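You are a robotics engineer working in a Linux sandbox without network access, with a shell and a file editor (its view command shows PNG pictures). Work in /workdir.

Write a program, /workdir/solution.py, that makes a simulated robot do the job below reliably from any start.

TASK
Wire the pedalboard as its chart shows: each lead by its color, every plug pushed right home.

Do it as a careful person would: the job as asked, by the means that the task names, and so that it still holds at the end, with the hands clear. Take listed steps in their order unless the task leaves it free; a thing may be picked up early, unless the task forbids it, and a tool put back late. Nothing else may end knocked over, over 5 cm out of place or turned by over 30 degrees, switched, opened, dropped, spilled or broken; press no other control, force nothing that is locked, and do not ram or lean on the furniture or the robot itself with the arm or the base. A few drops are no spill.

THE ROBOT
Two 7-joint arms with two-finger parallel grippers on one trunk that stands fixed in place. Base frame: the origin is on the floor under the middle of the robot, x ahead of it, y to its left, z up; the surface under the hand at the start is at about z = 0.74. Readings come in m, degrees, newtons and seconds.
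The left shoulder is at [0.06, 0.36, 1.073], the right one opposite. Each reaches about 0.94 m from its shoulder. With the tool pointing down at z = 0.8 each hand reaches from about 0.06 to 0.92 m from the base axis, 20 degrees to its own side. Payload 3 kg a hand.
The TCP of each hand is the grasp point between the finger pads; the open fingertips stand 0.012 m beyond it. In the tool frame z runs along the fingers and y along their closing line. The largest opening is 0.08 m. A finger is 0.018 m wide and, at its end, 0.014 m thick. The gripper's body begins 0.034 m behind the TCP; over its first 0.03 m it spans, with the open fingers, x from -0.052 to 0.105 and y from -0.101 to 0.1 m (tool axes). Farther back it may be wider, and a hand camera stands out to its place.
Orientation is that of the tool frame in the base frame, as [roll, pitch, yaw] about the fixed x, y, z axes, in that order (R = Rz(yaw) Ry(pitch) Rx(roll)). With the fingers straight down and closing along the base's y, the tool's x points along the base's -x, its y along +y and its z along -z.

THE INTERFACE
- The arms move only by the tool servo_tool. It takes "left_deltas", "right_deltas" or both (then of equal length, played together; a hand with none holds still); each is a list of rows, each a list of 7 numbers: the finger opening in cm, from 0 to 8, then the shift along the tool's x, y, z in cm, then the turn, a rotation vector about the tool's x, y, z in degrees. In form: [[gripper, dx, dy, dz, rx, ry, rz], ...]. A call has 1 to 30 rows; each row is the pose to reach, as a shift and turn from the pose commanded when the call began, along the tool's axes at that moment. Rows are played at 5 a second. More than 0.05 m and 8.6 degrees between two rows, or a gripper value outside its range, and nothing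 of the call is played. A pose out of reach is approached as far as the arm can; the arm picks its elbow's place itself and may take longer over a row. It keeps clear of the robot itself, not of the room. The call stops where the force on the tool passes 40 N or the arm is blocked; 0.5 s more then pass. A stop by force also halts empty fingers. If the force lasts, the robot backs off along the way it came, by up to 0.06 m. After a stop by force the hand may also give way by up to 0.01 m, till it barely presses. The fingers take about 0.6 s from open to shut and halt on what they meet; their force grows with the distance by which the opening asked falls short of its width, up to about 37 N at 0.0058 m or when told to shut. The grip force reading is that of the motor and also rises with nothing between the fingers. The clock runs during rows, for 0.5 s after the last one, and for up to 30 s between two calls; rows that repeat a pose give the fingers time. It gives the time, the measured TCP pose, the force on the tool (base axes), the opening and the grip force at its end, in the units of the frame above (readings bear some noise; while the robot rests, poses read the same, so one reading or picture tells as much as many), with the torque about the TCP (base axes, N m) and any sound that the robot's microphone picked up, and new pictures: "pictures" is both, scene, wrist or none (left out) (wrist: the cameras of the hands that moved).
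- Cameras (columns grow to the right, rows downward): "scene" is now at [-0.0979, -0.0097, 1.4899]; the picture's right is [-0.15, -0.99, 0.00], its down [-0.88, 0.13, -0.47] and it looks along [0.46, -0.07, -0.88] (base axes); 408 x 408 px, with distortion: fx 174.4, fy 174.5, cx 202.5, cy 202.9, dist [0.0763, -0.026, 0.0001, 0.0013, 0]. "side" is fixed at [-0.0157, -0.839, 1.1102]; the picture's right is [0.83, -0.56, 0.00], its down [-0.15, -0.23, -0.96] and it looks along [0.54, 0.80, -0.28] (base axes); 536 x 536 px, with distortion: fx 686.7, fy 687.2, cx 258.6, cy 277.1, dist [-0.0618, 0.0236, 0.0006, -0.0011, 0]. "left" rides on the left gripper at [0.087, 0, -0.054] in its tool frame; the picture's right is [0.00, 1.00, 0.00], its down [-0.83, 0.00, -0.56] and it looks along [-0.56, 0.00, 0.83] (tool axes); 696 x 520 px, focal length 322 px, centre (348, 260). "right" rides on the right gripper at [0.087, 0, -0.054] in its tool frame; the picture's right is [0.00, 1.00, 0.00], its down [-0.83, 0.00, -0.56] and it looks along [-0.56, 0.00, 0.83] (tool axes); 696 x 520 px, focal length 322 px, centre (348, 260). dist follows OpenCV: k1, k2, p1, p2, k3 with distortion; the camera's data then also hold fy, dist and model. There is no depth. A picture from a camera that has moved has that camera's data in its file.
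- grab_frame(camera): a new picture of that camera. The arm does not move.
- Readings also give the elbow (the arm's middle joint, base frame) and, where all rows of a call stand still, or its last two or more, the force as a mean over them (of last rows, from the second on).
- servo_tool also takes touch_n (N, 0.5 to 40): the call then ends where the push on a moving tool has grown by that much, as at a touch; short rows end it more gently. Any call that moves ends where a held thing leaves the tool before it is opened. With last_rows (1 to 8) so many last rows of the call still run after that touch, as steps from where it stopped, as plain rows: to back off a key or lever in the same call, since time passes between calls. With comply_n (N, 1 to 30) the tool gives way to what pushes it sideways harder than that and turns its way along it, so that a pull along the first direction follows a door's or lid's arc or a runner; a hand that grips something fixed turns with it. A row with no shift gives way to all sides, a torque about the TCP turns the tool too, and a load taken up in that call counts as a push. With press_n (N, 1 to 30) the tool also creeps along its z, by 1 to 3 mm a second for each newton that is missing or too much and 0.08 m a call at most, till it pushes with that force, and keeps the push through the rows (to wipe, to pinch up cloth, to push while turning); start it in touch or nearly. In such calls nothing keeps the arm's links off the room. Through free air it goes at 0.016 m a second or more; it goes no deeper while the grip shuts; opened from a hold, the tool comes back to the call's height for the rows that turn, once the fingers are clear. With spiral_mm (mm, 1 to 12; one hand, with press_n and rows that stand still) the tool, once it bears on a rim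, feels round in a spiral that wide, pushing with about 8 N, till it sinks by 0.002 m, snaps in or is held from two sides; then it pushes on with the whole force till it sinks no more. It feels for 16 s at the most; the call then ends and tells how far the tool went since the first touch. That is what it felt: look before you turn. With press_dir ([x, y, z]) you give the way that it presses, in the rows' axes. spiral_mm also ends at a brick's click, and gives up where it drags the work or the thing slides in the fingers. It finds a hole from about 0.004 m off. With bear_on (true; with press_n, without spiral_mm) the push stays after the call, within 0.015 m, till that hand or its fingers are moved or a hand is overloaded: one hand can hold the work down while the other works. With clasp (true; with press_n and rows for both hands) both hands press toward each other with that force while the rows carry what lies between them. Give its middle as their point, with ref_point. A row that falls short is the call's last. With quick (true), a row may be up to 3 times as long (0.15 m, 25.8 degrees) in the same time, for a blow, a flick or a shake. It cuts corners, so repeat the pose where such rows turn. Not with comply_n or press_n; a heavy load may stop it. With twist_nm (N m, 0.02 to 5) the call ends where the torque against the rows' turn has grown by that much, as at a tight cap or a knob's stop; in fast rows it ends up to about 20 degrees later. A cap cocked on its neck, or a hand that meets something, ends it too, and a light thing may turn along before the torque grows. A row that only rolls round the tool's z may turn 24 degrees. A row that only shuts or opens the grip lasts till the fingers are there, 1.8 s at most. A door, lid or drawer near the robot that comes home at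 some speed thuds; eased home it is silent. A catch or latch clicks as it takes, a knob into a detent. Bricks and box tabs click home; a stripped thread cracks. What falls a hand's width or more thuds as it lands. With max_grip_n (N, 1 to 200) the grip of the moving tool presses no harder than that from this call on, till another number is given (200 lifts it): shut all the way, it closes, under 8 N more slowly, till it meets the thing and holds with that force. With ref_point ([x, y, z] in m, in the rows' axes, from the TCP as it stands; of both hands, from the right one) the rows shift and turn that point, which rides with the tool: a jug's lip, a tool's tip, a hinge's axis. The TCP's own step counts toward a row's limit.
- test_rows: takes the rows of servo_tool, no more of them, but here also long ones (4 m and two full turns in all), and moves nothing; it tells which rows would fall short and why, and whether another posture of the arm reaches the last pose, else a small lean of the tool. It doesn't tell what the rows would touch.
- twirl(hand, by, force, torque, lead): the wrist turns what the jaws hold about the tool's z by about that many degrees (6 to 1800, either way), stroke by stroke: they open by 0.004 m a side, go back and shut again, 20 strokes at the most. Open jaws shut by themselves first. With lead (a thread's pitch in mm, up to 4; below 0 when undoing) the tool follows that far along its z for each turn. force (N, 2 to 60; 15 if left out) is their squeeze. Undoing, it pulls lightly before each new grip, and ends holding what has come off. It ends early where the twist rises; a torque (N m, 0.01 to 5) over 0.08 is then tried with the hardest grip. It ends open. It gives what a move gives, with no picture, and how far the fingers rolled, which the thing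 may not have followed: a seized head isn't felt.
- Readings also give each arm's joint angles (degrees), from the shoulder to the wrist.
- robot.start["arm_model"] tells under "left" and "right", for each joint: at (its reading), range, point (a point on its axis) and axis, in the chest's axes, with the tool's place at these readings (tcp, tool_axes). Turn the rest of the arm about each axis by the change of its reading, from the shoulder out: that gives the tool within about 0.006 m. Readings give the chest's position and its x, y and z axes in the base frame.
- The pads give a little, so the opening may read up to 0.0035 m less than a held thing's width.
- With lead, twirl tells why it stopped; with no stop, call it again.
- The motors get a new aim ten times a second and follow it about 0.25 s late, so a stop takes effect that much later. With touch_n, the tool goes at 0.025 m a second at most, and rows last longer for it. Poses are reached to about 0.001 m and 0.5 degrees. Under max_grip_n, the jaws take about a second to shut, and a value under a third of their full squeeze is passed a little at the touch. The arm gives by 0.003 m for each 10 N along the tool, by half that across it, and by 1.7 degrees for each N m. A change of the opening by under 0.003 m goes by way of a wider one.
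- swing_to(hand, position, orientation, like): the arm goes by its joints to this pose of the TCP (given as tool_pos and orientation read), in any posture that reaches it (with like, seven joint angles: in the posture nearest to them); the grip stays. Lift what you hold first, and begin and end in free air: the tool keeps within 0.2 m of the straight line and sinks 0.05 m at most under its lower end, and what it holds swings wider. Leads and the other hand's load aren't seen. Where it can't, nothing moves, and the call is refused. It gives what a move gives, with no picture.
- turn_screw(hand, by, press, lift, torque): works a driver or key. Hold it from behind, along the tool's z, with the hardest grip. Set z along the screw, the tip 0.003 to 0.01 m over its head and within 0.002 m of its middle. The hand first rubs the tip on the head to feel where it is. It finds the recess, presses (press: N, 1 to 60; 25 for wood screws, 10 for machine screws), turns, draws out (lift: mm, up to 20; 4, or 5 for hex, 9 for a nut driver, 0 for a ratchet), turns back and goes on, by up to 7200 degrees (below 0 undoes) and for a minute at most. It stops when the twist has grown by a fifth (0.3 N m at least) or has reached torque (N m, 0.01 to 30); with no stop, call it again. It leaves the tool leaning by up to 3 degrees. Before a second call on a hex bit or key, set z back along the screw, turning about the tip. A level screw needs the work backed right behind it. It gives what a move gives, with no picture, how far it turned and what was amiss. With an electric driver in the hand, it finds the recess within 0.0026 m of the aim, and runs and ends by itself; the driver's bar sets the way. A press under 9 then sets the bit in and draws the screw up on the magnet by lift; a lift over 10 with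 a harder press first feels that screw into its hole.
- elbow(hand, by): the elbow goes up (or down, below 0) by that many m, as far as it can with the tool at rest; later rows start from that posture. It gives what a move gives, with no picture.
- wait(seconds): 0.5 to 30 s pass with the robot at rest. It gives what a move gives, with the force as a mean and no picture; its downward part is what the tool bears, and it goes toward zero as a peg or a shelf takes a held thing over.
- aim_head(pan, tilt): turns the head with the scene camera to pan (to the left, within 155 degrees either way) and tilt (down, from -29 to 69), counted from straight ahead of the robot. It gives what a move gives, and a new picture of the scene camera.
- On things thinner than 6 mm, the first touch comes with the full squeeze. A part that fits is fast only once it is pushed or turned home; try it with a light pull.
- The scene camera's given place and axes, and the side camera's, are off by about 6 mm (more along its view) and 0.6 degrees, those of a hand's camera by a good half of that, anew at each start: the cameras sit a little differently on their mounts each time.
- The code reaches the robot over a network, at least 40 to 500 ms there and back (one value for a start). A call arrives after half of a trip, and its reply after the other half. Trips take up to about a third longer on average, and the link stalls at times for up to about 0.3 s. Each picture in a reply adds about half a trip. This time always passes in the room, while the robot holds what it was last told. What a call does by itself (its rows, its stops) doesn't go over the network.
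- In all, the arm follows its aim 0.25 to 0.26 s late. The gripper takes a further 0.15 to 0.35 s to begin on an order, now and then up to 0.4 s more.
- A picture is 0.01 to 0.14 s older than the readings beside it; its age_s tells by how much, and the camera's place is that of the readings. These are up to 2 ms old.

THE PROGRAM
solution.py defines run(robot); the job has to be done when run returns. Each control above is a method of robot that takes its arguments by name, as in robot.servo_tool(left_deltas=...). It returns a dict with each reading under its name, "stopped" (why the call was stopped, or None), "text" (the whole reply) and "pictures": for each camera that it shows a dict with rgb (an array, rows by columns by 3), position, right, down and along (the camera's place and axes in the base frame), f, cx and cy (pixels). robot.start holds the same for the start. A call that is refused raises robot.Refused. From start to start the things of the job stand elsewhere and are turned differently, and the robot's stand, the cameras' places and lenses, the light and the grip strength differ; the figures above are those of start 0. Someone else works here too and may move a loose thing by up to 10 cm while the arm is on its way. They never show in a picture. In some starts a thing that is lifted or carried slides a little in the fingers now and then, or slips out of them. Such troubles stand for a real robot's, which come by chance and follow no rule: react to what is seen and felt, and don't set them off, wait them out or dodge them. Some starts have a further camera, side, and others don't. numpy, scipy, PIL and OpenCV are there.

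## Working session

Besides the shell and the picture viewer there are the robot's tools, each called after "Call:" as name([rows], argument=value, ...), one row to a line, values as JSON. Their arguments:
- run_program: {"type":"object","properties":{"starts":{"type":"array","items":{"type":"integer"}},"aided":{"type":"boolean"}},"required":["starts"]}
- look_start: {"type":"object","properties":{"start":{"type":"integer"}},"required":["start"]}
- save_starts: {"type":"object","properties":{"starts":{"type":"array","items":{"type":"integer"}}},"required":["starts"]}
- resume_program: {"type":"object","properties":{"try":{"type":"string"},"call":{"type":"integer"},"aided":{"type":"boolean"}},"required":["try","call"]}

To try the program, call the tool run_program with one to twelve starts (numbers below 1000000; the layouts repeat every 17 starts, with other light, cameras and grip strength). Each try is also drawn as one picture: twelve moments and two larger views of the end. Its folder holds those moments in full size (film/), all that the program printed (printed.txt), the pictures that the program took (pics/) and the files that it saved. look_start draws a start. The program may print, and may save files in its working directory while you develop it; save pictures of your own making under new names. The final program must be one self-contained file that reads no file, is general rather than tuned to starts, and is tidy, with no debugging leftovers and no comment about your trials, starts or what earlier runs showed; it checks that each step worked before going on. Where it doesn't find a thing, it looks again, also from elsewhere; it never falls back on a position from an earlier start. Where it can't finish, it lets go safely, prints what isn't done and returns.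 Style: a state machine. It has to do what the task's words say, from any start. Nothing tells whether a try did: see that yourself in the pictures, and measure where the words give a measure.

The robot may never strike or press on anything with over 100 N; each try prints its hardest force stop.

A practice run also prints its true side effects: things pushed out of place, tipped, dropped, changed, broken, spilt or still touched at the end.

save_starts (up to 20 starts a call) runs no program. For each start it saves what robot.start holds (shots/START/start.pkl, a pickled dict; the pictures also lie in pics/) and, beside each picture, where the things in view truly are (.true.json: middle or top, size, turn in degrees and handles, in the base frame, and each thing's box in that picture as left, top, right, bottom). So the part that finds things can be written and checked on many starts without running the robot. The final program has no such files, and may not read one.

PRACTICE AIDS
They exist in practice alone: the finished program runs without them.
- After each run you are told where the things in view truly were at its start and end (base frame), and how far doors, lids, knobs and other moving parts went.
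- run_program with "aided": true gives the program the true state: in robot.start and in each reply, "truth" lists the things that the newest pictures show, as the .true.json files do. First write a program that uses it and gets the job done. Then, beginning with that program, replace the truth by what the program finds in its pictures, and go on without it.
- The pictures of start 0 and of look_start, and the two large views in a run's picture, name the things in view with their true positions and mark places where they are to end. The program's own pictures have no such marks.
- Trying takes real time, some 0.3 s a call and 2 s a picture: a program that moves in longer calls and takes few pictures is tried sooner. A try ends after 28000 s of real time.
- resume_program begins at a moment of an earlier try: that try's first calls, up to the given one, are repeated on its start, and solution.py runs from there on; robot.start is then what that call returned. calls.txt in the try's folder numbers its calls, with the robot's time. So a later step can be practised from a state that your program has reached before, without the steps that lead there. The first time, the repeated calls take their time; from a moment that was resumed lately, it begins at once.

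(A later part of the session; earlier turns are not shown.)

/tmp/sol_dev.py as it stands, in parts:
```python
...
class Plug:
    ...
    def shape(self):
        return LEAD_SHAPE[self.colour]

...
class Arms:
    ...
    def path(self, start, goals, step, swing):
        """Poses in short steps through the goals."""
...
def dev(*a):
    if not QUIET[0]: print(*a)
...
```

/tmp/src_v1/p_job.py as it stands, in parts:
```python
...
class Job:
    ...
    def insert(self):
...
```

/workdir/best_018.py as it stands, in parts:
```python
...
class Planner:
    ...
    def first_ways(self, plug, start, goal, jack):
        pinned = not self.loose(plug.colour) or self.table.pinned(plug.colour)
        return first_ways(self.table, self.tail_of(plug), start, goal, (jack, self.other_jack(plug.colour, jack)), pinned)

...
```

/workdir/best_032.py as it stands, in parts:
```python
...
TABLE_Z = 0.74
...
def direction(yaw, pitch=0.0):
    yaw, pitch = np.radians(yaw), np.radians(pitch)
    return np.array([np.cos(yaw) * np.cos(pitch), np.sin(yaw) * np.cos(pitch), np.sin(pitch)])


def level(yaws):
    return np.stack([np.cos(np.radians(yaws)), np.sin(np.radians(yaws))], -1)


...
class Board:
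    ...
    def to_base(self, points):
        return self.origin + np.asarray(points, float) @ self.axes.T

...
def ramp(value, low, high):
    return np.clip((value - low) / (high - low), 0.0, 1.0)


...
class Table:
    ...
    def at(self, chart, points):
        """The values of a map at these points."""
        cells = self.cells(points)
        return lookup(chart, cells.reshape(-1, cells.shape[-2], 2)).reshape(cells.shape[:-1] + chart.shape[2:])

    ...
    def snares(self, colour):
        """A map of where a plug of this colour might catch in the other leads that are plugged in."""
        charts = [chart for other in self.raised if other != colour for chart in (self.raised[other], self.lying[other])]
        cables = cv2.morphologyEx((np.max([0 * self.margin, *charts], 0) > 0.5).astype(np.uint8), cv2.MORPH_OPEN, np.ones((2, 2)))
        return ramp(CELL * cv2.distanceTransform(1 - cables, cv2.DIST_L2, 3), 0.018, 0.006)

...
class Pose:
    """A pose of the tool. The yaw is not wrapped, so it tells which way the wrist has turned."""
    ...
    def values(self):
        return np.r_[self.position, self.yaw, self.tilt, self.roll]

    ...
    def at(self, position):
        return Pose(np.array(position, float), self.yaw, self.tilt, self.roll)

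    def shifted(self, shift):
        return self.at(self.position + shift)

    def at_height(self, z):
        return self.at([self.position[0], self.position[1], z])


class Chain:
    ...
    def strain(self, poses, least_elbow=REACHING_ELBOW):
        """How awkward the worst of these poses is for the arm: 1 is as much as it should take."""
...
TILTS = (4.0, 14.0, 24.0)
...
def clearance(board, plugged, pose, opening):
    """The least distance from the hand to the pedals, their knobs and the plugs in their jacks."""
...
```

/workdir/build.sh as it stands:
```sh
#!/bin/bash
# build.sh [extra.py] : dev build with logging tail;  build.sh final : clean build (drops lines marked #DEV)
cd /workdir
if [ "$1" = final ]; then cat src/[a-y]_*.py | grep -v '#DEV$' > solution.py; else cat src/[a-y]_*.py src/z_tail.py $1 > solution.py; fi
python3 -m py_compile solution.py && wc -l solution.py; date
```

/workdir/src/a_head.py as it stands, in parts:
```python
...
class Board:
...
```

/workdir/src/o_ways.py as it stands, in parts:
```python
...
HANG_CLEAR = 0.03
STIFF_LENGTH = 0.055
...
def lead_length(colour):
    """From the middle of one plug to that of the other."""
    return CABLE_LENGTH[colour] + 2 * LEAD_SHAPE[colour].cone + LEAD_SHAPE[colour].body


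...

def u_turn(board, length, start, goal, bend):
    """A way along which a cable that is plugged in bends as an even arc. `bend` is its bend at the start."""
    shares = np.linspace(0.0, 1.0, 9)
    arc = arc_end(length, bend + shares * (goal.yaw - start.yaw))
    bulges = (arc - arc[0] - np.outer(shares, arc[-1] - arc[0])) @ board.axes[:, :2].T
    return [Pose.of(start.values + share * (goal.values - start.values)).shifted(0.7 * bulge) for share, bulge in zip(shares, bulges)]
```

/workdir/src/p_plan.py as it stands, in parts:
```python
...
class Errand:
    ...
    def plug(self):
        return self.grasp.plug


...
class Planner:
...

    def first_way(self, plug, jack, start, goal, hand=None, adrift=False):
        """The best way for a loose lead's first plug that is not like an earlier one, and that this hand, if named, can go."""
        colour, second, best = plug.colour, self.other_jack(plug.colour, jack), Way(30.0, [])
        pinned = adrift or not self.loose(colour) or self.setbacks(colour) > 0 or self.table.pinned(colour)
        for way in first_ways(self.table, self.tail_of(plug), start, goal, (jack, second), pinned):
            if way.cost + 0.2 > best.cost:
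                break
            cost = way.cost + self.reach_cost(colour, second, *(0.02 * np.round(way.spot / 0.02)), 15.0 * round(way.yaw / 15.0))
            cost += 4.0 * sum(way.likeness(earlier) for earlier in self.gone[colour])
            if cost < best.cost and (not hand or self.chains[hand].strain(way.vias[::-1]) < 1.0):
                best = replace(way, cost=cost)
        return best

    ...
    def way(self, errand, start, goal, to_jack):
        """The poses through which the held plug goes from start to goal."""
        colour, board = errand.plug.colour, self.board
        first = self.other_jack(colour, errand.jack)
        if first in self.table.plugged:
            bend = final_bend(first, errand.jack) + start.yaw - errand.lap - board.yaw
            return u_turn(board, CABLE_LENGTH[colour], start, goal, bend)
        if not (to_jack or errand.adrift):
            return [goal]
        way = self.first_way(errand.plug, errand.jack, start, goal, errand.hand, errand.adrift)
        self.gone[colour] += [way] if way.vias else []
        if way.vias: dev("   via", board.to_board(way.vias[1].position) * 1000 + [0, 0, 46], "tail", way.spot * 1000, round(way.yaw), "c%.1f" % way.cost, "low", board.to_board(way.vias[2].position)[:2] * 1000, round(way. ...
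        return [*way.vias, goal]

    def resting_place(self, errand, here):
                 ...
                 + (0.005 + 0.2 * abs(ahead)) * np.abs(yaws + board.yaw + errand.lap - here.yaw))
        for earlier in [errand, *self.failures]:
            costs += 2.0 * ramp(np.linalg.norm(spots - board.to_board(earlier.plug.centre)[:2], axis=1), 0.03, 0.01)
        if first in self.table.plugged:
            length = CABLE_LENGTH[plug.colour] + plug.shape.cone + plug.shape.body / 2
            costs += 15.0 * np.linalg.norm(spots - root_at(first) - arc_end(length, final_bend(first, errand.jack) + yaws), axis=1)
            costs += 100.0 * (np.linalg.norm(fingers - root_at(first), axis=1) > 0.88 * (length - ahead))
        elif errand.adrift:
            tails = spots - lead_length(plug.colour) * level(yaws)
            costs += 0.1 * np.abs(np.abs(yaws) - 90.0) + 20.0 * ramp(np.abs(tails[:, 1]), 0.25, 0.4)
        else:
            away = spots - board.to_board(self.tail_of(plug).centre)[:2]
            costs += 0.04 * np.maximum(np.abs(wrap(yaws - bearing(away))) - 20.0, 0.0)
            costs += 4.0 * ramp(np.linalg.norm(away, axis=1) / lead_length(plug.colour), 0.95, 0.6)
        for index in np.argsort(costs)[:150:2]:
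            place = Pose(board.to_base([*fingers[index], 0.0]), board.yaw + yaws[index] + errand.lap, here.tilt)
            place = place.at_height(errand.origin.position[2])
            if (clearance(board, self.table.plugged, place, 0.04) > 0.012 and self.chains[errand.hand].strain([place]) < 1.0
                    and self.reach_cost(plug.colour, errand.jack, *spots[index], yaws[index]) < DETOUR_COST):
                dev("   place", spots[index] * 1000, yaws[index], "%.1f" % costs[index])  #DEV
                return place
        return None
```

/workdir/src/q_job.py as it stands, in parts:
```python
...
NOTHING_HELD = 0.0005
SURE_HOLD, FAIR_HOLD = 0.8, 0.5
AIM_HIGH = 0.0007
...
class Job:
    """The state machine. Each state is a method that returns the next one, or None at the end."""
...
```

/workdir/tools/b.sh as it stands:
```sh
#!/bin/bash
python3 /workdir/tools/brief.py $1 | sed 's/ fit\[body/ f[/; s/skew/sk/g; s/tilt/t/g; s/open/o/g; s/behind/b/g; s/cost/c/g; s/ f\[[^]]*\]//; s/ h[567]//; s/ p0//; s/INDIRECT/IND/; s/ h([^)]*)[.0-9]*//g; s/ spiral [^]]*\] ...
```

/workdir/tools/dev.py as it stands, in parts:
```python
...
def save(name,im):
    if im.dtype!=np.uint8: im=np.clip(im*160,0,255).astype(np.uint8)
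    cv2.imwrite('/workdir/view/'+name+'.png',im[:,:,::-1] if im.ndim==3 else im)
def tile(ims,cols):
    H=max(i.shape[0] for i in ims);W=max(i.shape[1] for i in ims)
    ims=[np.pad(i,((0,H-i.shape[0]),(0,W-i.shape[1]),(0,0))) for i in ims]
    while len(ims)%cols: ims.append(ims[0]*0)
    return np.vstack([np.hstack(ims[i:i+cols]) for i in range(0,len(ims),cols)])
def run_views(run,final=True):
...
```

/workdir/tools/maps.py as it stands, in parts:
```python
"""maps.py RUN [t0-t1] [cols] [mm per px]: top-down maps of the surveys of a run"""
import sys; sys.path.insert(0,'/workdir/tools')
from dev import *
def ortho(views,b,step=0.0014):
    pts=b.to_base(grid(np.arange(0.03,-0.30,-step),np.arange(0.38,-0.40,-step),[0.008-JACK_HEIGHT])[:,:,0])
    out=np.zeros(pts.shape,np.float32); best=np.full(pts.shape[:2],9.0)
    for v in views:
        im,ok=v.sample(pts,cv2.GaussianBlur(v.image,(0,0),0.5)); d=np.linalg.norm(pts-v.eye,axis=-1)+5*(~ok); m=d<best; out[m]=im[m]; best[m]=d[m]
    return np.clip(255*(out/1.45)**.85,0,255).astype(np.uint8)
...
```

```bash
cd /workdir && python3 - <<'E'
import re,glob,numpy as np
R=[]
for f in glob.glob('/workdir/runs/02[4-9]_*/log.txt')+glob.glob('/workdir/runs/03*/log.txt'):
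    L=open(f).read().splitlines(); st=None; first=None
    for i,l in enumerate(L):
        m=re.match(r'  >> (\w+) (\w+)',l)
        if m: col=m[2]; first=None
        if l.startswith('=='): st=l.split()[1]
        m=re.match(r'   hold \[(.*?)\] ([\d.]+)',l)
        if m:
            h=np.array(m[1].split(),float); a=float(m[2])
            if st=='lift': first=(h,a)
            elif st=='line_up' and first:
                nxt=next(x for x in L[i:] if x.startswith('==')).split()[1]
                R.append((first[1],a,first[0],h,nxt,col)); first=None
for lo,hi in ((0.4,0.5),(0.5,0.55),(0.55,0.6),(0.6,0.65),(0.65,0.7),(0.7,0.75),(0.75,0.8),(0.8,1.01)):
    S=[r for r in R if lo<=r[0]<hi]; d=np.array([np.abs(r[2]-r[3]) for r in S])
    print(lo,len(S),'gave up',sum(r[4]!='enter' for r in S),'off>2.5mm',int((d[:,[0,2]].max(1)>2.5).sum()), 'lift says bad but entered',[(r[5],r[2].tolist(),r[3].tolist()) for r in S if r[4]=='enter' and lo<0.8 and lo>=0.55 and (r[2][0]<-5.5 or r[2][0]>14 or r[2][2]>14.5 or not -30<r[2][3]<8)])
E
cat src/n_grasps.py | sed -n 1,110p
```

```text
0.4 6 gave up 2 off>2.5mm 4 lift says bad but entered []
0.5 5 gave up 1 off>2.5mm 3 lift says bad but entered []
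0.55 15 gave up 3 off>2.5mm 4 lift says bad but entered [('purple', [5.1, 0.1, 14.8, -23.5], [3.3, -0.1, 14.6, -26.1])]
0.6 10 gave up 1 off>2.5mm 1 lift says bad but entered [('white', [3.0, 0.3, 4.9, 8.8], [2.6, 0.3, 8.1, -3.6])]
0.65 11 gave up 2 off>2.5mm 1 lift says bad but entered []
0.7 20 gave up 2 off>2.5mm 0 lift says bad but entered [('green', [9.7, -0.1, 14.8, -23.6], [9.7, 0.0, 14.9, -23.7])]
0.75 33 gave up 0 off>2.5mm 0 lift says bad but entered []
0.8 775 gave up 8 off>2.5mm 1 lift says bad but entered []


# ---------------------------------------------------------------- choosing a grasp

FINGER_TIP = 0.012
FINGER_HALF_WIDTH = 0.009
FINGER_THICKNESS = 0.014
TIPS_ABOVE = 0.001
SKEWS = (0, -12, 12, -24, 24, -34, 34, -43, 43, -51, 51, -58, 58, -64, 64)
TILTS = (4.0, 14.0, 24.0)

# Half the depth, half the width and the place along the tool's z of the gripper's bevelled ends.
HAND_ENDS = ((0.015, 0.093, -0.034), (0.015, 0.096, -0.036), (0.016, 0.099, -0.039),
             (0.017, 0.101, -0.042), (0.02, 0.102, -0.047), (0.02, 0.102, -0.054))


@functools.lru_cache
def hand_points(opening):
    """Points on the underside of the hand and its camera, in the tool frame."""
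    inner, outer = opening / 2, opening / 2 + FINGER_THICKNESS
    parts = [grid([-0.009, 0.009], [-outer, -inner, inner, outer], [FINGER_TIP, -0.008]),
             grid([-0.009, 0.009], [-outer - 0.014, outer + 0.014], [-0.026]),
             grid([-0.015, 0.015], np.linspace(-0.088, 0.088, 19), [-0.034]),
             grid([-0.022, 0.022], np.linspace(-0.102, 0.102, 21), [-0.048, -0.065]),
             *(grid(np.linspace(-x, x, 7), [-y, y], [z]) for x, y, z in HAND_ENDS),
             grid([-0.052, -0.03], [-0.02, 0.0, 0.02], [-0.04, -0.06]),
             grid([0.092], [-0.016, 0.0, 0.016], [-0.046]),
             grid([0.114], [-0.016, 0.0, 0.016], [-0.062])]
    return np.vstack([part.reshape(-1, 3) for part in parts])


def clearance(board, plugged, pose, opening):
    """The least distance from the hand to the pedals, their knobs and the plugs in their jacks."""
    boxes = [(-0.006, 0.15, -0.285, 0.285, -0.016), (0.0, 0.13, -0.275, 0.275, PEDAL_TOP),
             (0.014, 0.13, 0.07, 0.275, KNOB_TOP), (0.014, 0.13, -0.275, -0.07, KNOB_TOP)]
    for index in plugged:
        _, y, shape = JACKS[index]
        for length, radius in ((shape.body, shape.radius), (shape.body + shape.cone, shape.cone_radius)):
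            boxes.append((-length, 0.0, y - radius, y + radius, radius))
    x0, x1, y0, y1, top = np.array(boxes).T
    x, y, z = board.to_board(pose.position + hand_points(round(opening, 3)) @ pose.axes.T).T[..., None]
    gaps = np.stack([np.maximum(x0 - x, x - x1), np.maximum(y0 - y, y - y1), z - top])
    return float((np.linalg.norm(np.maximum(gaps, 0.0), axis=0) + np.minimum(gaps.max(0), 0.0)).min())


@dataclass(frozen=True)
class Grasp:
    """Where the fingers go down: round a plug's "body", its "cable" or a "seated" plug, or shut, to "rake".

    They meet the lead at `point`, so far `behind` the plug's middle; `skew` is the angle by
    which the lead runs to their left there.
    """
    kind: str
    plug: Plug
    point: np.ndarray
    pose: Pose
    opening: float
    behind: float = 0.0
    skew: float = 0.0
    cost: float = 0.0

    def like(self, other):
        return (self.kind == other.kind and np.linalg.norm(self.point - other.point) < 0.01
                and abs(wrap(self.pose.yaw - other.pose.yaw)) < 15)

    def turned(self, angle):
        return replace(self, plug=replace(self.plug, yaw=self.plug.yaw + angle), pose=replace(self.pose, yaw=self.pose.yaw + angle))


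def grasp_pose(board, point, yaw, tilt, above=TIPS_ABOVE):
    """The pose that has this point well on the pads, with the fingertips at least so far above the table."""
    pose = Pose(point, yaw, tilt)
    fingers = pose.axes[:, 2]
    table_z = board.origin[2] - JACK_HEIGHT + 0.0007
    lowest = table_z + above + FINGER_TIP * abs(fingers[2]) + FINGER_HALF_WIDTH * abs(pose.axes[2, 0])
    return pose.at(point - max(0.004, (lowest - point[2]) / abs(fingers[2])) * fingers)


def seated_grasp(board, colour, jack, out):
    """The grasp of a plug that stands so far out of this jack. If that is None, the plug has no score, since it didn't show."""
    shape = LEAD_SHAPE[colour]
    centre = board.to_base([SINKS_IN - shape.body / 2 - (out or 0.0), JACK_Y[jack], 0.0])
    plug = Plug(colour, centre, board.yaw, score=float(out is not None))
    point = plug.along(-0.003)
    return Grasp("seated", plug, point, grasp_pose(board, point, plug.yaw, TILTS[0]), 2 * shape.radius + 0.005, 0.003)


def straddle(shape, behind, skew):
    """The least opening that lets the fingers down beside a lead which lies skew between them."""
    half = shape.body / 2
    spots = np.arange(-behind - 0.06, half + shape.pin, 0.001)
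    radii = np.select([spots > half, spots > -half, spots > -half - shape.cone],
                      [shape.pin_radius, shape.radius, shape.cone_radius], shape.cable_radius + 0.001)
    outline = np.column_stack([np.tile(spots + behind, 2), np.r_[radii, -radii]]) @ turn("z", skew)[:2, :2].T
    return 2 * np.abs(outline[np.abs(outline[:, 0]) < FINGER_HALF_WIDTH + 0.0015, 1]).max()


class Grasps:
    """The ways to get hold of one plug, each with a cost for what may go wrong."""

    def __init__(self, plug, table):
        self.plug, self.table = plug, table
        self.obstacles = table.obstacles(plug)

    def in_the_way(self, point, yaw, opening):
        """How surely each layer of obstacles lies between the open fingers, and how surely beneath them."""
        sides = np.arange(0.00075, opening / 2 + FINGER_THICKNESS + 0.001, 0.0015)
        spots = grid(np.r_[-sides, sides], np.arange(-0.0105, 0.011, 0.0015), [0.0])[:, :, 0]
        areas = self.table.at(self.obstacles, point + spots[..., [1, 0, 2]] @ turn("z", yaw).T).sum(1)
        inner = np.abs(spots[:, 0, 0]) < opening / 2 - 0.0005
```

```bash
cd /workdir && python3 - <<'E'
def sub(p,a,b):
    s=open(p).read(); assert s.count(a)==1,(p,a); open(p,'w').write(s.replace(a,b))
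sub('src/q_job.py','SURE_HOLD, FAIR_HOLD = 0.8, 0.5','SURE_HOLD, FAIR_HOLD = 0.6, 0.5')
sub('src/o_ways.py','''def u_turn(''','''def laying_vias(colour, start, goal):
    """The poses in which a loose lead hangs well free, and from which it is laid out straight behind its plug."""
    length = lead_length(colour)
    behind = goal.shifted((STIFF_LENGTH - length) * direction(goal.yaw))
    return [Pose(pose.position, pose.yaw, TILTS[0]).at_height(TABLE_Z + length + clear)
            for pose, clear in ((start, 2.5 * HANG_CLEAR), (behind, HANG_CLEAR))]


def u_turn(''')
p='src/p_plan.py'
sub(p,'def first_way(self, plug, jack, start, goal, hand=None, adrift=False):','def first_way(self, plug, jack, start, goal, hand=None):')
sub(p,'pinned = adrift or not self.loose','pinned = not self.loose')
sub(p,'''        if not (to_jack or errand.adrift):
            return [goal]
        way = self.first_way(errand.plug, errand.jack, start, goal, errand.hand, errand.adrift)
''','''        if not to_jack:
            return [*laying_vias(colour, start, goal), goal] if errand.adrift else [goal]
        way = self.first_way(errand.plug, errand.jack, start, goal, errand.hand)
''')
sub(p,'''            tails = spots - lead_length(plug.colour) * level(yaws)
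            costs += 0.1 * np.abs(np.abs(yaws) - 90.0) + 20.0 * ramp(np.abs(tails[:, 1]), 0.25, 0.4)
''','''            tails = spots - lead_length(plug.colour) * level(yaws)
            ends = board.to_base(np.c_[tails, 0 * yaws])
            costs += 0.1 * np.abs(np.abs(yaws) - 90.0) + 20.0 * ramp(np.abs(tails[:, 1]), 0.25, 0.4)
            costs += 5.0 * ramp(np.minimum(margins, self.table.at(self.table.margin, ends)), 0.11, 0.03)
            costs += 3.0 * self.table.at(self.table.snares(plug.colour), ends)
''')
sub(p,'''            if (clearance(board, self.table.plugged, place, 0.04) > 0.012 and self.chains[errand.hand].strain([place]) < 1.0
''','''            vias = laying_vias(plug.colour, here, place) if errand.adrift else []
            if (clearance(board, self.table.plugged, place, 0.04) > 0.012 and self.chains[errand.hand].strain([place, *vias]) < 1.0
''')
E
cat > /tmp/force.py <<'E'
MOST_SURVEYS = 40
_line_up = Job.line_up
def line_up(self):
    state = _line_up(self)
    colour, done = self.errand.plug.colour, self.__dict__.setdefault("forced", set())
    if state == self.enter and colour not in done and colour not in self.plugged.values():
        done.add(colour)
        dev("   FORCED")
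        return self.give_up_jack
    return state
Job.line_up = line_up
E
./build.sh /tmp/force.py; awk 'length>140' src/[a-y]_*.py | grep -v '#DEV$'
```

```text
2319 solution.py
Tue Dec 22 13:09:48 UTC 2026
```

Call:
run_program(starts=[148,168,139,136,141,146])

```text
start 148: the program ran to its end; ended at 1658 s after 450 calls; force stops 0; side effects: orange lead a on the floor; orange lead b on the floor; picture: runs/039_start148/film.png
truly, at the start (base frame, m): orange lead middle [0.386, 0.096, 0.744]; orange plug middle [0.381, 0.221, 0.747], turned 3.0 degrees; orange plug middle [0.39, -0.028, 0.747], turned -179.0 degrees; white lead middle [0.465, -0.141, 0.744]; white plug middle [0.43, 0.026, 0.745], turned -173.0 degrees; white plug middle [0.484, -0.31, 0.745], turned -2.0 degrees; blue lead middle [0.446, 0.087, 0.744]; blue plug middle [0.452, 0.276, 0.747], turned 173.0 degrees; blue plug middle [0.438, -0.102, 0.747], turned -11.0 degrees; red lead middle [0.468, -0.061, 0.743]; red plug middle [0.49, 0.144, 0.745], turned 171.0 degrees; red plug middle [0.438, -0.264, 0.745], turned -8.0 degrees; green lead middle [0.522, 0.117, 0.744]; green plug middle [0.523, 0.242, 0.747], turned 180.0 degrees; green plug middle [0.518, -0.007, 0.747], turned -3.0 degrees; purple lead middle [0.532, -0.068, 0.743]
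truly, at the end (base frame, m): orange lead middle [0.304, 0.009, 0.005]; orange plug middle [0.284, 0.132, 0.007], turned -167.0 degrees; orange plug middle [0.32, -0.115, 0.007], turned 7.0 degrees; white lead middle [0.504, 0.044, 0.768]; white plug middle [0.583, 0.129, 0.786], turned -87.0 degrees; white plug middle [0.591, -0.027, 0.786], turned -87.0 degrees; blue lead middle [0.5, 0.006, 0.766]; blue plug middle [0.601, -0.075, 0.786], turned 93.0 degrees; blue plug middle [0.592, 0.098, 0.786], turned 93.0 degrees; red lead middle [0.501, -0.106, 0.765]; red plug middle [0.601, -0.214, 0.786], turned 91.0 degrees; red plug middle [0.589, 0.011, 0.786], turned -87.0 degrees; green lead middle [0.529, -0.163, 0.782]; green plug middle [0.607, -0.182, 0.786], turned 93.0 degrees; green plug middle [0.604, -0.137, 0.786], turned 93.0 degrees; purple lead middle [0.512, -0.04, 0.762]
Not done: the orange lead's plug is not in the jack fuzz out.
Not done: the orange lead's plug is not in the jack tremolo in.

start 168: the program ran to its end; ended at 2156 s after 566 calls; force stops 0; side effects: none; picture: runs/039_start168/film.png
truly, at the start (base frame, m): orange lead middle [0.36, 0.169, 0.744]; orange plug middle [0.364, 0.294, 0.747], turned -1.0 degrees; orange plug middle [0.354, 0.045, 0.747], turned 177.0 degrees; white lead middle [0.378, -0.017, 0.743]; white plug middle [0.385, 0.154, 0.745], turned 177.0 degrees; white plug middle [0.373, -0.189, 0.745], turned -1.0 degrees; blue lead middle [0.407, 0.105, 0.743]; blue plug middle [0.407, 0.295, 0.747], turned 148.0 degrees; blue plug middle [0.407, -0.084, 0.747], turned 129.0 degrees; red lead middle [0.441, 0.119, 0.743]; red plug middle [0.44, 0.325, 0.745], turned 179.0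 degrees; red plug middle [0.443, -0.087, 0.745], turned 2.0 degrees; green lead middle [0.468, 0.192, 0.744]; green plug middle [0.476, 0.317, 0.747], turned 176.0 degrees; green plug middle [0.462, 0.068, 0.747], turned -2.0 degrees; purple lead middle [0.492, -0.029, 0.743]
truly, at the end (base frame, m): orange lead middle [0.459, 0.217, 0.779]; orange plug middle [0.535, 0.242, 0.786], turned -89.0 degrees; orange plug middle [0.535, 0.197, 0.786], turned -91.0 degrees; white lead middle [0.446, 0.084, 0.769]; white plug middle [0.528, 0.165, 0.786], turned 90.0 degrees; white plug middle [0.53, 0.01, 0.786], turned 90.0 degrees; blue lead middle [0.44, 0.047, 0.768]; blue plug middle [0.536, 0.134, 0.786], turned 82.0 degrees; blue plug middle [0.537, -0.039, 0.786], turned -92.0 degrees; red lead middle [0.442, -0.071, 0.759]; red plug middle [0.531, -0.177, 0.786], turned -90.0 degrees; red plug middle [0.529, 0.047, 0.786], turned -90.0 degrees; green lead middle [0.462, -0.117, 0.785]; green plug middle [0.538, -0.147, 0.786], turned 92.0 degrees; green plug middle [0.538, -0.101, 0.786], turned 89.0 degrees; purple lead middle [0.451, 0.002, 0.764]
The pedalboard is wired as its chart shows.

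start 139: the program ran to its end; ended at 2453 s after 669 calls; force stops 0; side effects: none; picture: runs/039_start139/film.png
truly, at the start (base frame, m): orange lead middle [0.359, 0.192, 0.744]; orange plug middle [0.372, 0.316, 0.747], turned -5.0 degrees; orange plug middle [0.347, 0.068, 0.747], turned 176.0 degrees; white lead middle [0.358, -0.016, 0.743]; white plug middle [0.4, 0.149, 0.746], turned 161.0 degrees; white plug middle [0.34, -0.186, 0.745], turned -7.0 degrees; blue lead middle [0.42, 0.191, 0.743]; blue plug middle [0.42, 0.381, 0.747], turned 120.0 degrees; blue plug middle [0.421, 0.002, 0.747], turned 80.0 degrees; red lead middle [0.391, 0.096, 0.744]; red plug middle [0.455, 0.292, 0.746], turned 162.0 degrees; red plug middle [0.329, -0.101, 0.746], turned -21.0 degrees; green lead middle [0.467, 0.257, 0.744]; green plug middle [0.473, 0.381, 0.747], turned 177.0 degrees; green plug middle [0.463, 0.132, 0.747], turned -1.0 degrees; purple lead middle [0.487, 0.051, 0.743]
truly, at the end (base frame, m): orange lead middle [0.457, 0.238, 0.779]; orange plug middle [0.533, 0.216, 0.786], turned -64.0 degrees; orange plug middle [0.533, 0.261, 0.786], turned -89.0 degrees; white lead middle [0.445, 0.109, 0.767]; white plug middle [0.526, 0.185, 0.786], turned 93.0 degrees; white plug middle [0.528, 0.029, 0.786], turned 91.0 degrees; blue lead middle [0.438, 0.064, 0.769]; blue plug middle [0.535, -0.02, 0.786], turned -90.0 degrees; blue plug middle [0.534, 0.154, 0.786], turned -89.0 degrees; red lead middle [0.441, -0.057, 0.759]; red plug middle [0.529, -0.158, 0.786], turned -90.0 degrees; red plug middle [0.527, 0.067, 0.786], turned 91.0 degrees; green lead middle [0.46, -0.104, 0.78]; green plug middle [0.536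, -0.082, 0.786], turned 90.0 degrees; green plug middle [0.536, -0.127, 0.786], turned 92.0 degrees; purple lead middle [0.449, 0.02, 0.762]
The pedalboard is wired as its chart shows.

start 136: the program ran to its end; ended at 2047 s after 507 calls; force stops 0; side effects: none; picture: runs/039_start136/film.png
truly, at the start (base frame, m): orange lead middle [0.287, 0.031, 0.744]; orange plug middle [0.281, 0.156, 0.747], turned 3.0 degrees; orange plug middle [0.292, -0.093, 0.747], turned -178.0 degrees; white lead middle [0.316, -0.12, 0.743]; white plug middle [0.32, 0.051, 0.745], turned 178.0 degrees; white plug middle [0.314, -0.291, 0.745], turned 0.0 degrees; blue lead middle [0.352, -0.054, 0.743]; blue plug middle [0.347, 0.136, 0.747], turned 140.0 degrees; blue plug middle [0.357, -0.243, 0.747], turned 135.0 degrees; red lead middle [0.39, -0.17, 0.743]; red plug middle [0.373, 0.036, 0.745], turned -176.0 degrees; red plug middle [0.408, -0.375, 0.745], turned 6.0 degrees; green lead middle [0.482, -0.056, 0.746]; green plug middle [0.477, 0.069, 0.747], turned 1.0 degrees; green plug middle [0.494, -0.18, 0.747], turned -170.0 degrees; purple lead middle [0.468, -0.186, 0.743]
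truly, at the end (base frame, m): orange lead middle [0.461, 0.081, 0.778]; orange plug middle [0.539, 0.101, 0.786], turned -94.0 degrees; orange plug middle [0.536, 0.056, 0.786], turned -95.0 degrees; white lead middle [0.438, -0.053, 0.771]; white plug middle [0.517, -0.131, 0.786], turned -94.0 degrees; white plug middle [0.526, 0.025, 0.786], turned -94.0 degrees; blue lead middle [0.429, -0.088, 0.77]; blue plug middle [0.521, -0.18, 0.786], turned 87.0 degrees; blue plug middle [0.532, -0.006, 0.786], turned -91.0 degrees; red lead middle [0.421, -0.197, 0.76]; red plug middle [0.519, -0.093, 0.786], turned -92.0 degrees; red plug middle [0.504, -0.317, 0.786], turned -101.0 degrees; green lead middle [0.441, -0.256, 0.779]; green plug middle [0.514, -0.287, 0.786], turned -93.0 degrees; green plug middle [0.517, -0.242, 0.786], turned -94.0 degrees; purple lead middle [0.437, -0.13, 0.762]
The pedalboard is wired as its chart shows.

start 141: the program ran to its end; ended at 1997 s after 522 calls; force stops 0; side effects: none; picture: runs/039_start141/film.png
truly, at the start (base frame, m): orange lead middle [0.45, 0.158, 0.744]; orange plug middle [0.467, 0.281, 0.747], turned -7.0 degrees; orange plug middle [0.431, 0.035, 0.747], turned 171.0 degrees; white lead middle [0.495, -0.111, 0.743]; white plug middle [0.482, 0.06, 0.745], turned -177.0 degrees; white plug middle [0.509, -0.282, 0.745], turned 6.0 degrees; blue lead middle [0.507, 0.105, 0.743]; blue plug middle [0.507, 0.295, 0.747], turned 148.0 degrees; blue plug middle [0.507, -0.084, 0.747], turned 129.0 degrees; red lead middle [0.538, 0.113, 0.743]; red plug middle [0.539, 0.319, 0.745], turned 179.0 degrees; red plug middle [0.539, -0.093, 0.745], turned 1.0 degrees; green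 lead middle [0.62, 0.133, 0.744]; green plug middle [0.615, 0.257, 0.747], turned -178.0 degrees; green plug middle [0.626, 0.009, 0.747], turned 3.0 degrees; purple lead middle [0.586, -0.045, 0.743]
truly, at the end (base frame, m): orange lead middle [0.582, 0.211, 0.779]; orange plug middle [0.656, 0.241, 0.786], turned -84.0 degrees; orange plug middle [0.66, 0.196, 0.786], turned -85.0 degrees; white lead middle [0.579, 0.082, 0.767]; white plug middle [0.655, 0.165, 0.786], turned 93.0 degrees; white plug middle [0.668, 0.009, 0.786], turned -89.0 degrees; blue lead middle [0.576, 0.039, 0.767]; blue plug middle [0.665, 0.134, 0.786], turned 93.0 degrees; blue plug middle [0.679, -0.039, 0.786], turned -92.0 degrees; red lead middle [0.586, -0.059, 0.762]; red plug middle [0.665, 0.047, 0.786], turned -85.0 degrees; red plug middle [0.683, -0.177, 0.786], turned -86.0 degrees; green lead middle [0.611, -0.127, 0.781]; green plug middle [0.684, -0.101, 0.786], turned 95.0 degrees; green plug middle [0.688, -0.146, 0.786], turned 95.0 degrees; purple lead middle [0.586, -0.004, 0.765]
The pedalboard is wired as its chart shows.

start 146: the program ran to its end; ended at 2165 s after 534 calls; force stops 0; side effects: none; picture: runs/039_start146/film.png
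truly, at the start (base frame, m): orange lead middle [0.438, 0.213, 0.744]; orange plug middle [0.431, 0.337, 0.747], turned 4.0 degrees; orange plug middle [0.443, 0.089, 0.747], turned -178.0 degrees; white lead middle [0.452, 0.081, 0.743]; white plug middle [0.464, 0.252, 0.745], turned 177.0 degrees; white plug middle [0.441, -0.09, 0.745], turned -3.0 degrees; blue lead middle [0.482, 0.144, 0.743]; blue plug middle [0.469, 0.333, 0.747], turned 23.0 degrees; blue plug middle [0.494, -0.045, 0.747], turned 173.0 degrees; red lead middle [0.53, 0.189, 0.743]; red plug middle [0.515, 0.394, 0.745], turned -175.0 degrees; red plug middle [0.508, -0.014, 0.745], turned -12.0 degrees; green lead middle [0.572, 0.215, 0.744]; green plug middle [0.586, 0.339, 0.747], turned 173.0 degrees; green plug middle [0.561, 0.091, 0.747], turned -4.0 degrees; purple lead middle [0.572, 0.005, 0.743]
truly, at the end (base frame, m): orange lead middle [0.56, 0.302, 0.781]; orange plug middle [0.635, 0.278, 0.786], turned -92.0 degrees; orange plug middle [0.637, 0.323, 0.786], turned -92.0 degrees; white lead middle [0.54, 0.16, 0.768]; white plug middle [0.62, 0.091, 0.786], turned 87.0 degrees; white plug middle [0.626, 0.246, 0.786], turned 93.0 degrees; blue lead middle [0.532, 0.136, 0.772]; blue plug middle [0.632, 0.216, 0.786], turned -93.0 degrees; blue plug middle [0.626, 0.042, 0.786], turned -92.0 degrees; red lead middle [0.526, 0.017, 0.76]; red plug middle [0.613, -0.096, 0.786], turned 87.0 degrees; red plug middle [0.622, 0.129, 0.786], turned 88.0 degrees; green lead middle [0.546, -0.042, 0.784]; green plug middle [0.622, -0.065, 0.786], turned -93.0 degrees; green plug middle [0.623, -0.02, 0.786], turned -91.0 degrees; purple lead middle [0.54, 0.084, 0.763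]
The pedalboard is wired as its chart shows.
```

```bash
cd /workdir; for s in 148 168 139 136 141 146; do tools/b.sh 039_start$s 175 | grep -E "####|GIVE|FAIL|IND|LAY|seated|end"; done
```

```text
##### 039_start148
 55: L green 10 IND (d67 y225 yaw88 s0.99) [rake sk0 t24 o0 b43 z17 c4.5] cable 0.83 [-0.5 0. 0.] RAKE
 101: L green 11 (d115 y-2 yaw-86 s1.00) [sk0 z17 c1.5] shut 12.5 GIVE_UP_JACK LAY_DOWN place [-140. -210.] -90.0 2.4
 365: R purple 5 (d64 y96 yaw87 s1.00) [sk64 z14 c2.7] shut 10.2 LAY_DOWN place [-180. 105.] 90.0 1.6
 428: R purple 5 (d180 y107 yaw90 s1.00) [sk0 z15 c0.0] shut 10.1 GIVE_UP_JACK LAY_DOWN place [-140. 165.] 90.0 3.6
 731: L blue 8 (d171 y-100 yaw-98 s1.00) [sk0 z17 c1.5] shut 12.4 GIVE_UP_JACK LAY_DOWN place [-130. -240.] -90.0 3.5
 1015: R white 3 (d177 y28 yaw97 s1.00) [sk0 z14 c0.0] shut 9.9 GIVE_UP_JACK LAY_DOWN place [-140. 165.] 90.0 1.6
 1297: R red 12 (d180 y-262 yaw-98 s1.00) [sk0 z14 c0.0] shut 9.9 GIVE_UP_JACK LAY_DOWN place [-140. 180.] 90.0 3.8
 end 1658
##### 039_start168
 55: L green 11 (d64 y262 yaw86 s0.89) [sk58 t14 o62 b-2 z15 c2.6] shut 12.3 LAY_DOWN place [-130. -210.] -70.0 4.0
 124: L green 11 (d131 y-225 yaw-78 s0.97) [sk0 z13 c0.0] shut 12.3 GIVE_UP_JACK LAY_DOWN place [-130. -255.] -90.0 1.4
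 373: R purple 5 IND (d16 y96 yaw81 s1.00) [rake sk0 t24 o0 b79 z16 c5.0] cable 0.61 [1. 0. 0.] RAKE
 411: R purple 5 (d64 y88 yaw59 s1.00) [sk24 t24 o35 b1 z16 c1.6] shut 9.2 GIVE_UP_JACK LAY_DOWN place [-130. 150.] 90.0 3.4
 549: R purple 5 (d135 y156 yaw73 s0.92) [sk0 z17 c2.5] down True [0. 0.6 0.7] [-0.7 0.4 0.5] shut 9.3 GIVE_UP_JACK LAY_DOWN place [-120. 120.] 90.0 3.6
 842: L red 6 (d103 y279 yaw82 s0.84) [sk24 z14 c1.2] shut 10.1 GIVE_UP_JACK LAY_DOWN place [-130. -240.] -90.0 2.6
 1108: R red 12 (d12 y-225 h45 yaw0 s1.00) [seated sk0 z49 c0.0] shut 9.9 sp snap P9/18
 1277: L blue 8 (d137 y237 yaw88 s0.96) [sk12 z14 c0.5] shut 12.6 GIVE_UP_JACK LAY_DOWN place [-140. -270.] -90.0 2.5
 1590: L white 3 (d168 y-246 yaw-95 s0.99) [sk0 z13 c0.0] shut 9.9 GIVE_UP_JACK LAY_DOWN place [-140. -270.] -90.0 3.7
 seats{6: 1.8} 1887: L orange 1 (d185 y5 yaw-88 s1.00) [sk0 z13 c0.0] shut 12.5 GIVE_UP_JACK LAY_DOWN place [-160. -60.] -90.0 4.6
 end 2156
##### 039_start139
 57: L green 11 (d66 y307 yaw87 s0.98) [sk-12 z14 c0.5] shut 12.6 GIVE_UP_JACK LAY_DOWN place [-130. -195.] -90.0 1.3
 272: L green 11 IND (d191 y-255 yaw-122 s1.00) [cable sk0 z14 c4.7] cable 0.76 [0. 0. 0.] shut 3.6 LAY_DOWN place [-160. -270.] -90.0 1.1
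 389: L purple 5 (d56 y157 yaw91 s1.00) [sk64 t24 o68 b-3 z17 c3.2] shut 9.7 GIVE_UP_JACK LAY_DOWN place [-140. -135.] -90.0 2.6
 640: L purple 9 (d12 y-118 h46 yaw0 s1.00) [seated sk0 z50 c0.0] shut 9.7 P9/20*
 731: R purple 5 (d184 y51 yaw80 s1.00) [sk0 z17 c2.5] shut 13.4 PUT_BACK FAILED
 786: R purple 5 (d179 y55 yaw81 s1.00) [sk0 z17 c5.5] shut 3.8 PUT_BACK FAILED
 832: L purple 9 (d12 y-118 h46 yaw0 s1.00) [seated sk0 z50 c0.0] shut 10.0 sp snap P9/14
 990: L red 6 (d83 y227 yaw71 s0.99) [sk34 z14 c1.5] shut 9.8 GIVE_UP_JACK LAY_DOWN place [-120. -240.] -90.0 3.1
 1261: R red 6 (d185 y51 yaw80 s0.98) [sk0 z17 c2.8] fit (d186 y48 h6 yaw80 p0 s1.00) None FAILED
 1282: R red 6 (d186 y51 yaw78 s0.99) [sk0 z17 c5.8] fit (d186 y48 h6 yaw80 p-0 s1.00) None FAILED
 1302: L red 12 (d12 y-225 h46 yaw0 s1.00) [seated sk0 z50 c0.0] shut 10.1 sp snap P9/16
 1407: R red 6 IND (d132 y-5 yaw67 s1.00) [cable sk0 z15 c5.4] cable 0.79 [0. 0. 0.] shut 2.3 LAY_DOWN place [-140. 30.] 50.0 2.5
 1519: L blue 8 (d118 y307 yaw90 s1.00) [sk0 z14 c0.0] shut 12.1 GIVE_UP_JACK LAY_DOWN place [-150. -240.] -90.0 3.0
 1837: R white 3 (d144 y86 yaw77 s1.00) [sk0 z14 c0.0] shut 9.8 GIVE_UP_JACK LAY_DOWN place [-140. 135.] 90.0 1.9
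 2120: L orange 1 (d189 y13 yaw-102 s1.00) [sk0 z15 c0.0] shut 12.2 GIVE_UP_JACK LAY_DOWN place [-160. -75.] -90.0 4.4
 2319: R orange 2 IND (d246 y193 yaw183 s1.00) [sk-24 z15 c1.0] shut 12.6 LAY_DOWN place [-170. 75.] -90.0 1.8
 end 2453
##### 039_start136
 60: L green 11 (d34 y-84 yaw-78 s1.00) [sk-64 t24 o71 b-3 z17 c3.3] shut 12.6 GIVE_UP_JACK LAY_DOWN place [-140. -90.] -90.0 3.4
 175: R green 11 (d122 y147 yaw81 s0.99) [sk0 z14 c0.0] shut 12.2 GIVE_UP_JACK LAY_DOWN place [-130. 0.] 90.0 2.5
 459: R purple 9 (d51 y73 yaw82 s1.00) [sk64 t14 o68 b-3 z16 c3.0] shut 9.7 GIVE_UP_JACK LAY_DOWN place [-140. 165.] 90.0 2.5
 766: R red 12 (d107 y-291 yaw-72 s1.00) [sk0 t14 o25 b2 z16 c0.3] shut 9.7 GIVE_UP_JACK LAY_DOWN place [-150. 180.] 90.0 3.2
 1119: L blue 8 (d201 y-155 yaw-89 s1.00) [sk0 z17 c1.5] !! swing refused left it found no way there; nothing moved shut 12.6 GIVE_UP_JACK LAY_DOWN place [-170. -150.] -90.0 3
 1467: R white 3 (d225 y130 yaw89 s0.98) [sk0 z14 c0.0] shut 9.8 GIVE_UP_JACK LAY_DOWN place [-150. 135.] 90.0 0.9
 1761: L orange 1 (d242 y-8 yaw-86 s1.00) [sk0 z14 c0.4] shut 12.6 GIVE_UP_JACK LAY_DOWN place [-170. -30.] -90.0 2.3
 end 2047
##### 039_start141
 56: R green 11 (d55 y-24 yaw-92 s1.00) [sk-64 t24 o71 b-3 z16 c3.2] shut 30.3 PUT_BACK FAILED
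 100: L green 11 (d46 y199 yaw80 s0.96) [sk58 t24 o62 b-2 z16 c2.9] shut 12.2 GIVE_UP_JACK LAY_DOWN place [-150. -195.] -90.0 0.8
 217: R green 11 (d155 y-207 yaw-86 s0.97) [sk0 z14 c0.0] shut 12.4 GIVE_UP_JACK LAY_DOWN place [-150. 135.] 90.0 4.2
 332: L red 6 (d160 y-130 yaw-95 s1.00) [sk0 z14 c0.6] shut 9.7 GIVE_UP_JACK LAY_DOWN place [-140. -180.] -90.0 2.7
 662: R purple 5 (d122 y-253 yaw-100 s0.96) [sk0 z14 c0.0] shut 9.8 GIVE_UP_JACK LAY_DOWN place [-120. 225.] 90.0 2.8
 seats{6: 1.8} 960: L blue 8 (d154 y251 yaw81 s1.00) [sk0 z14 c0.0] shut 12.1 GIVE_UP_JACK LAY_DOWN place [-150. -180.] -90.0 1.6
 1281: L orange 1 (d194 y241 yaw75 s1.00) [sk0 z14 c0.0] shut 12.7 GIVE_UP_JACK LAY_DOWN place [-160. -180.] -90.0 3.3
 1533: R white 3 (d225 y27 yaw84 s0.98) [sk0 z14 c0.0] shut 9.9 GIVE_UP_JACK LAY_DOWN place [-160. 240.] 90.0 2.3
 seats{6: 1.8} end 1997
##### 039_start146
 62: L green 10 IND (d58 y199 yaw85 s1.00) [rake sk0 t24 o0 b43 z16 c4.5] cable 0.72 [0. 0. 0.] RAKE
 106: R green 10 (d90 y-27 yaw-72 s1.00) [sk-64 z14 c2.8] shut 12.7 GIVE_UP_JACK LAY_DOWN place [-130. 0.] 90.0 4.2
 408: L purple 9 (d73 y-299 yaw-93 s0.87) [sk12 z14 c0.6] shut 10.0 GIVE_UP_JACK LAY_DOWN place [-130. -255.] -90.0 2.8
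 743: L red 6 (d132 y263 yaw84 s0.99) [sk0 z14 c0.0] shut 10.0 GIVE_UP_JACK LAY_DOWN place [-130. -255.] -90.0 3.6
 1090: L blue 8 (d145 y-175 yaw-86 s0.72) [sk43 z14 c2.0] shut 12.1 LAY_DOWN place [-150. -255.] -70.0 0.9
 1147: L blue 8 (d151 y-257 yaw-75 s1.00) [sk0 z14 c0.0] shut 12.7 GIVE_UP_JACK LAY_DOWN place [-130. -285.] -90.0 3.3
 1481: L white 7 (d193 y-228 yaw-93 s0.90) [sk0 z14 c0.0] shut 10.0 GIVE_UP_JACK LAY_DOWN place [-150. -255.] -90.0 4.2
 1804: L orange 1 (d199 y-42 yaw-85 s1.00) [sk0 z14 c0.0] shut 12.5 GIVE_UP_JACK LAY_DOWN place [-150. 210.] 90.0 2.5
 2016: R orange 2 IND (d245 y190 yaw181 s1.00) [sk-12 z14 c0.5] !! swing refused right it found no way there; nothing moved shut 12.7 LAY_DOWN place [-170. 75.] -90.0 1.8
 end 2165
```

```bash
cd /workdir && cat > tools/surveys.py <<'E'
"""surveys.py RUN_startN cols step [t0 t1]: top-down pictures of all surveys"""
import sys; sys.path.insert(0,'/workdir/tools')
from dev import *
from maps import ortho
cams,V=run_views(sys.argv[1]); S=[v for v in V if v.tag=='survey']; ims=[]
t0,t1=(float(sys.argv[4]),float(sys.argv[5])) if len(sys.argv)>4 else (0,1e9)
for t in sorted({v.time for v in S}):
    if not t0<=t<=t1: continue
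    views=[v for v in S if v.time==t]; im=np.ascontiguousarray(ortho(views,Board(*views[0].extra['board']),float(sys.argv[3])))
    cv2.putText(im,'%.0f'%t,(4,im.shape[0]-6),0,0.5,(255,255,0),2); ims.append(im)
save('a',tile(ims,int(sys.argv[2])))
E
python3 tools/surveys.py 039_start148 4 0.002 0 1630
```

```text
(no output)
```

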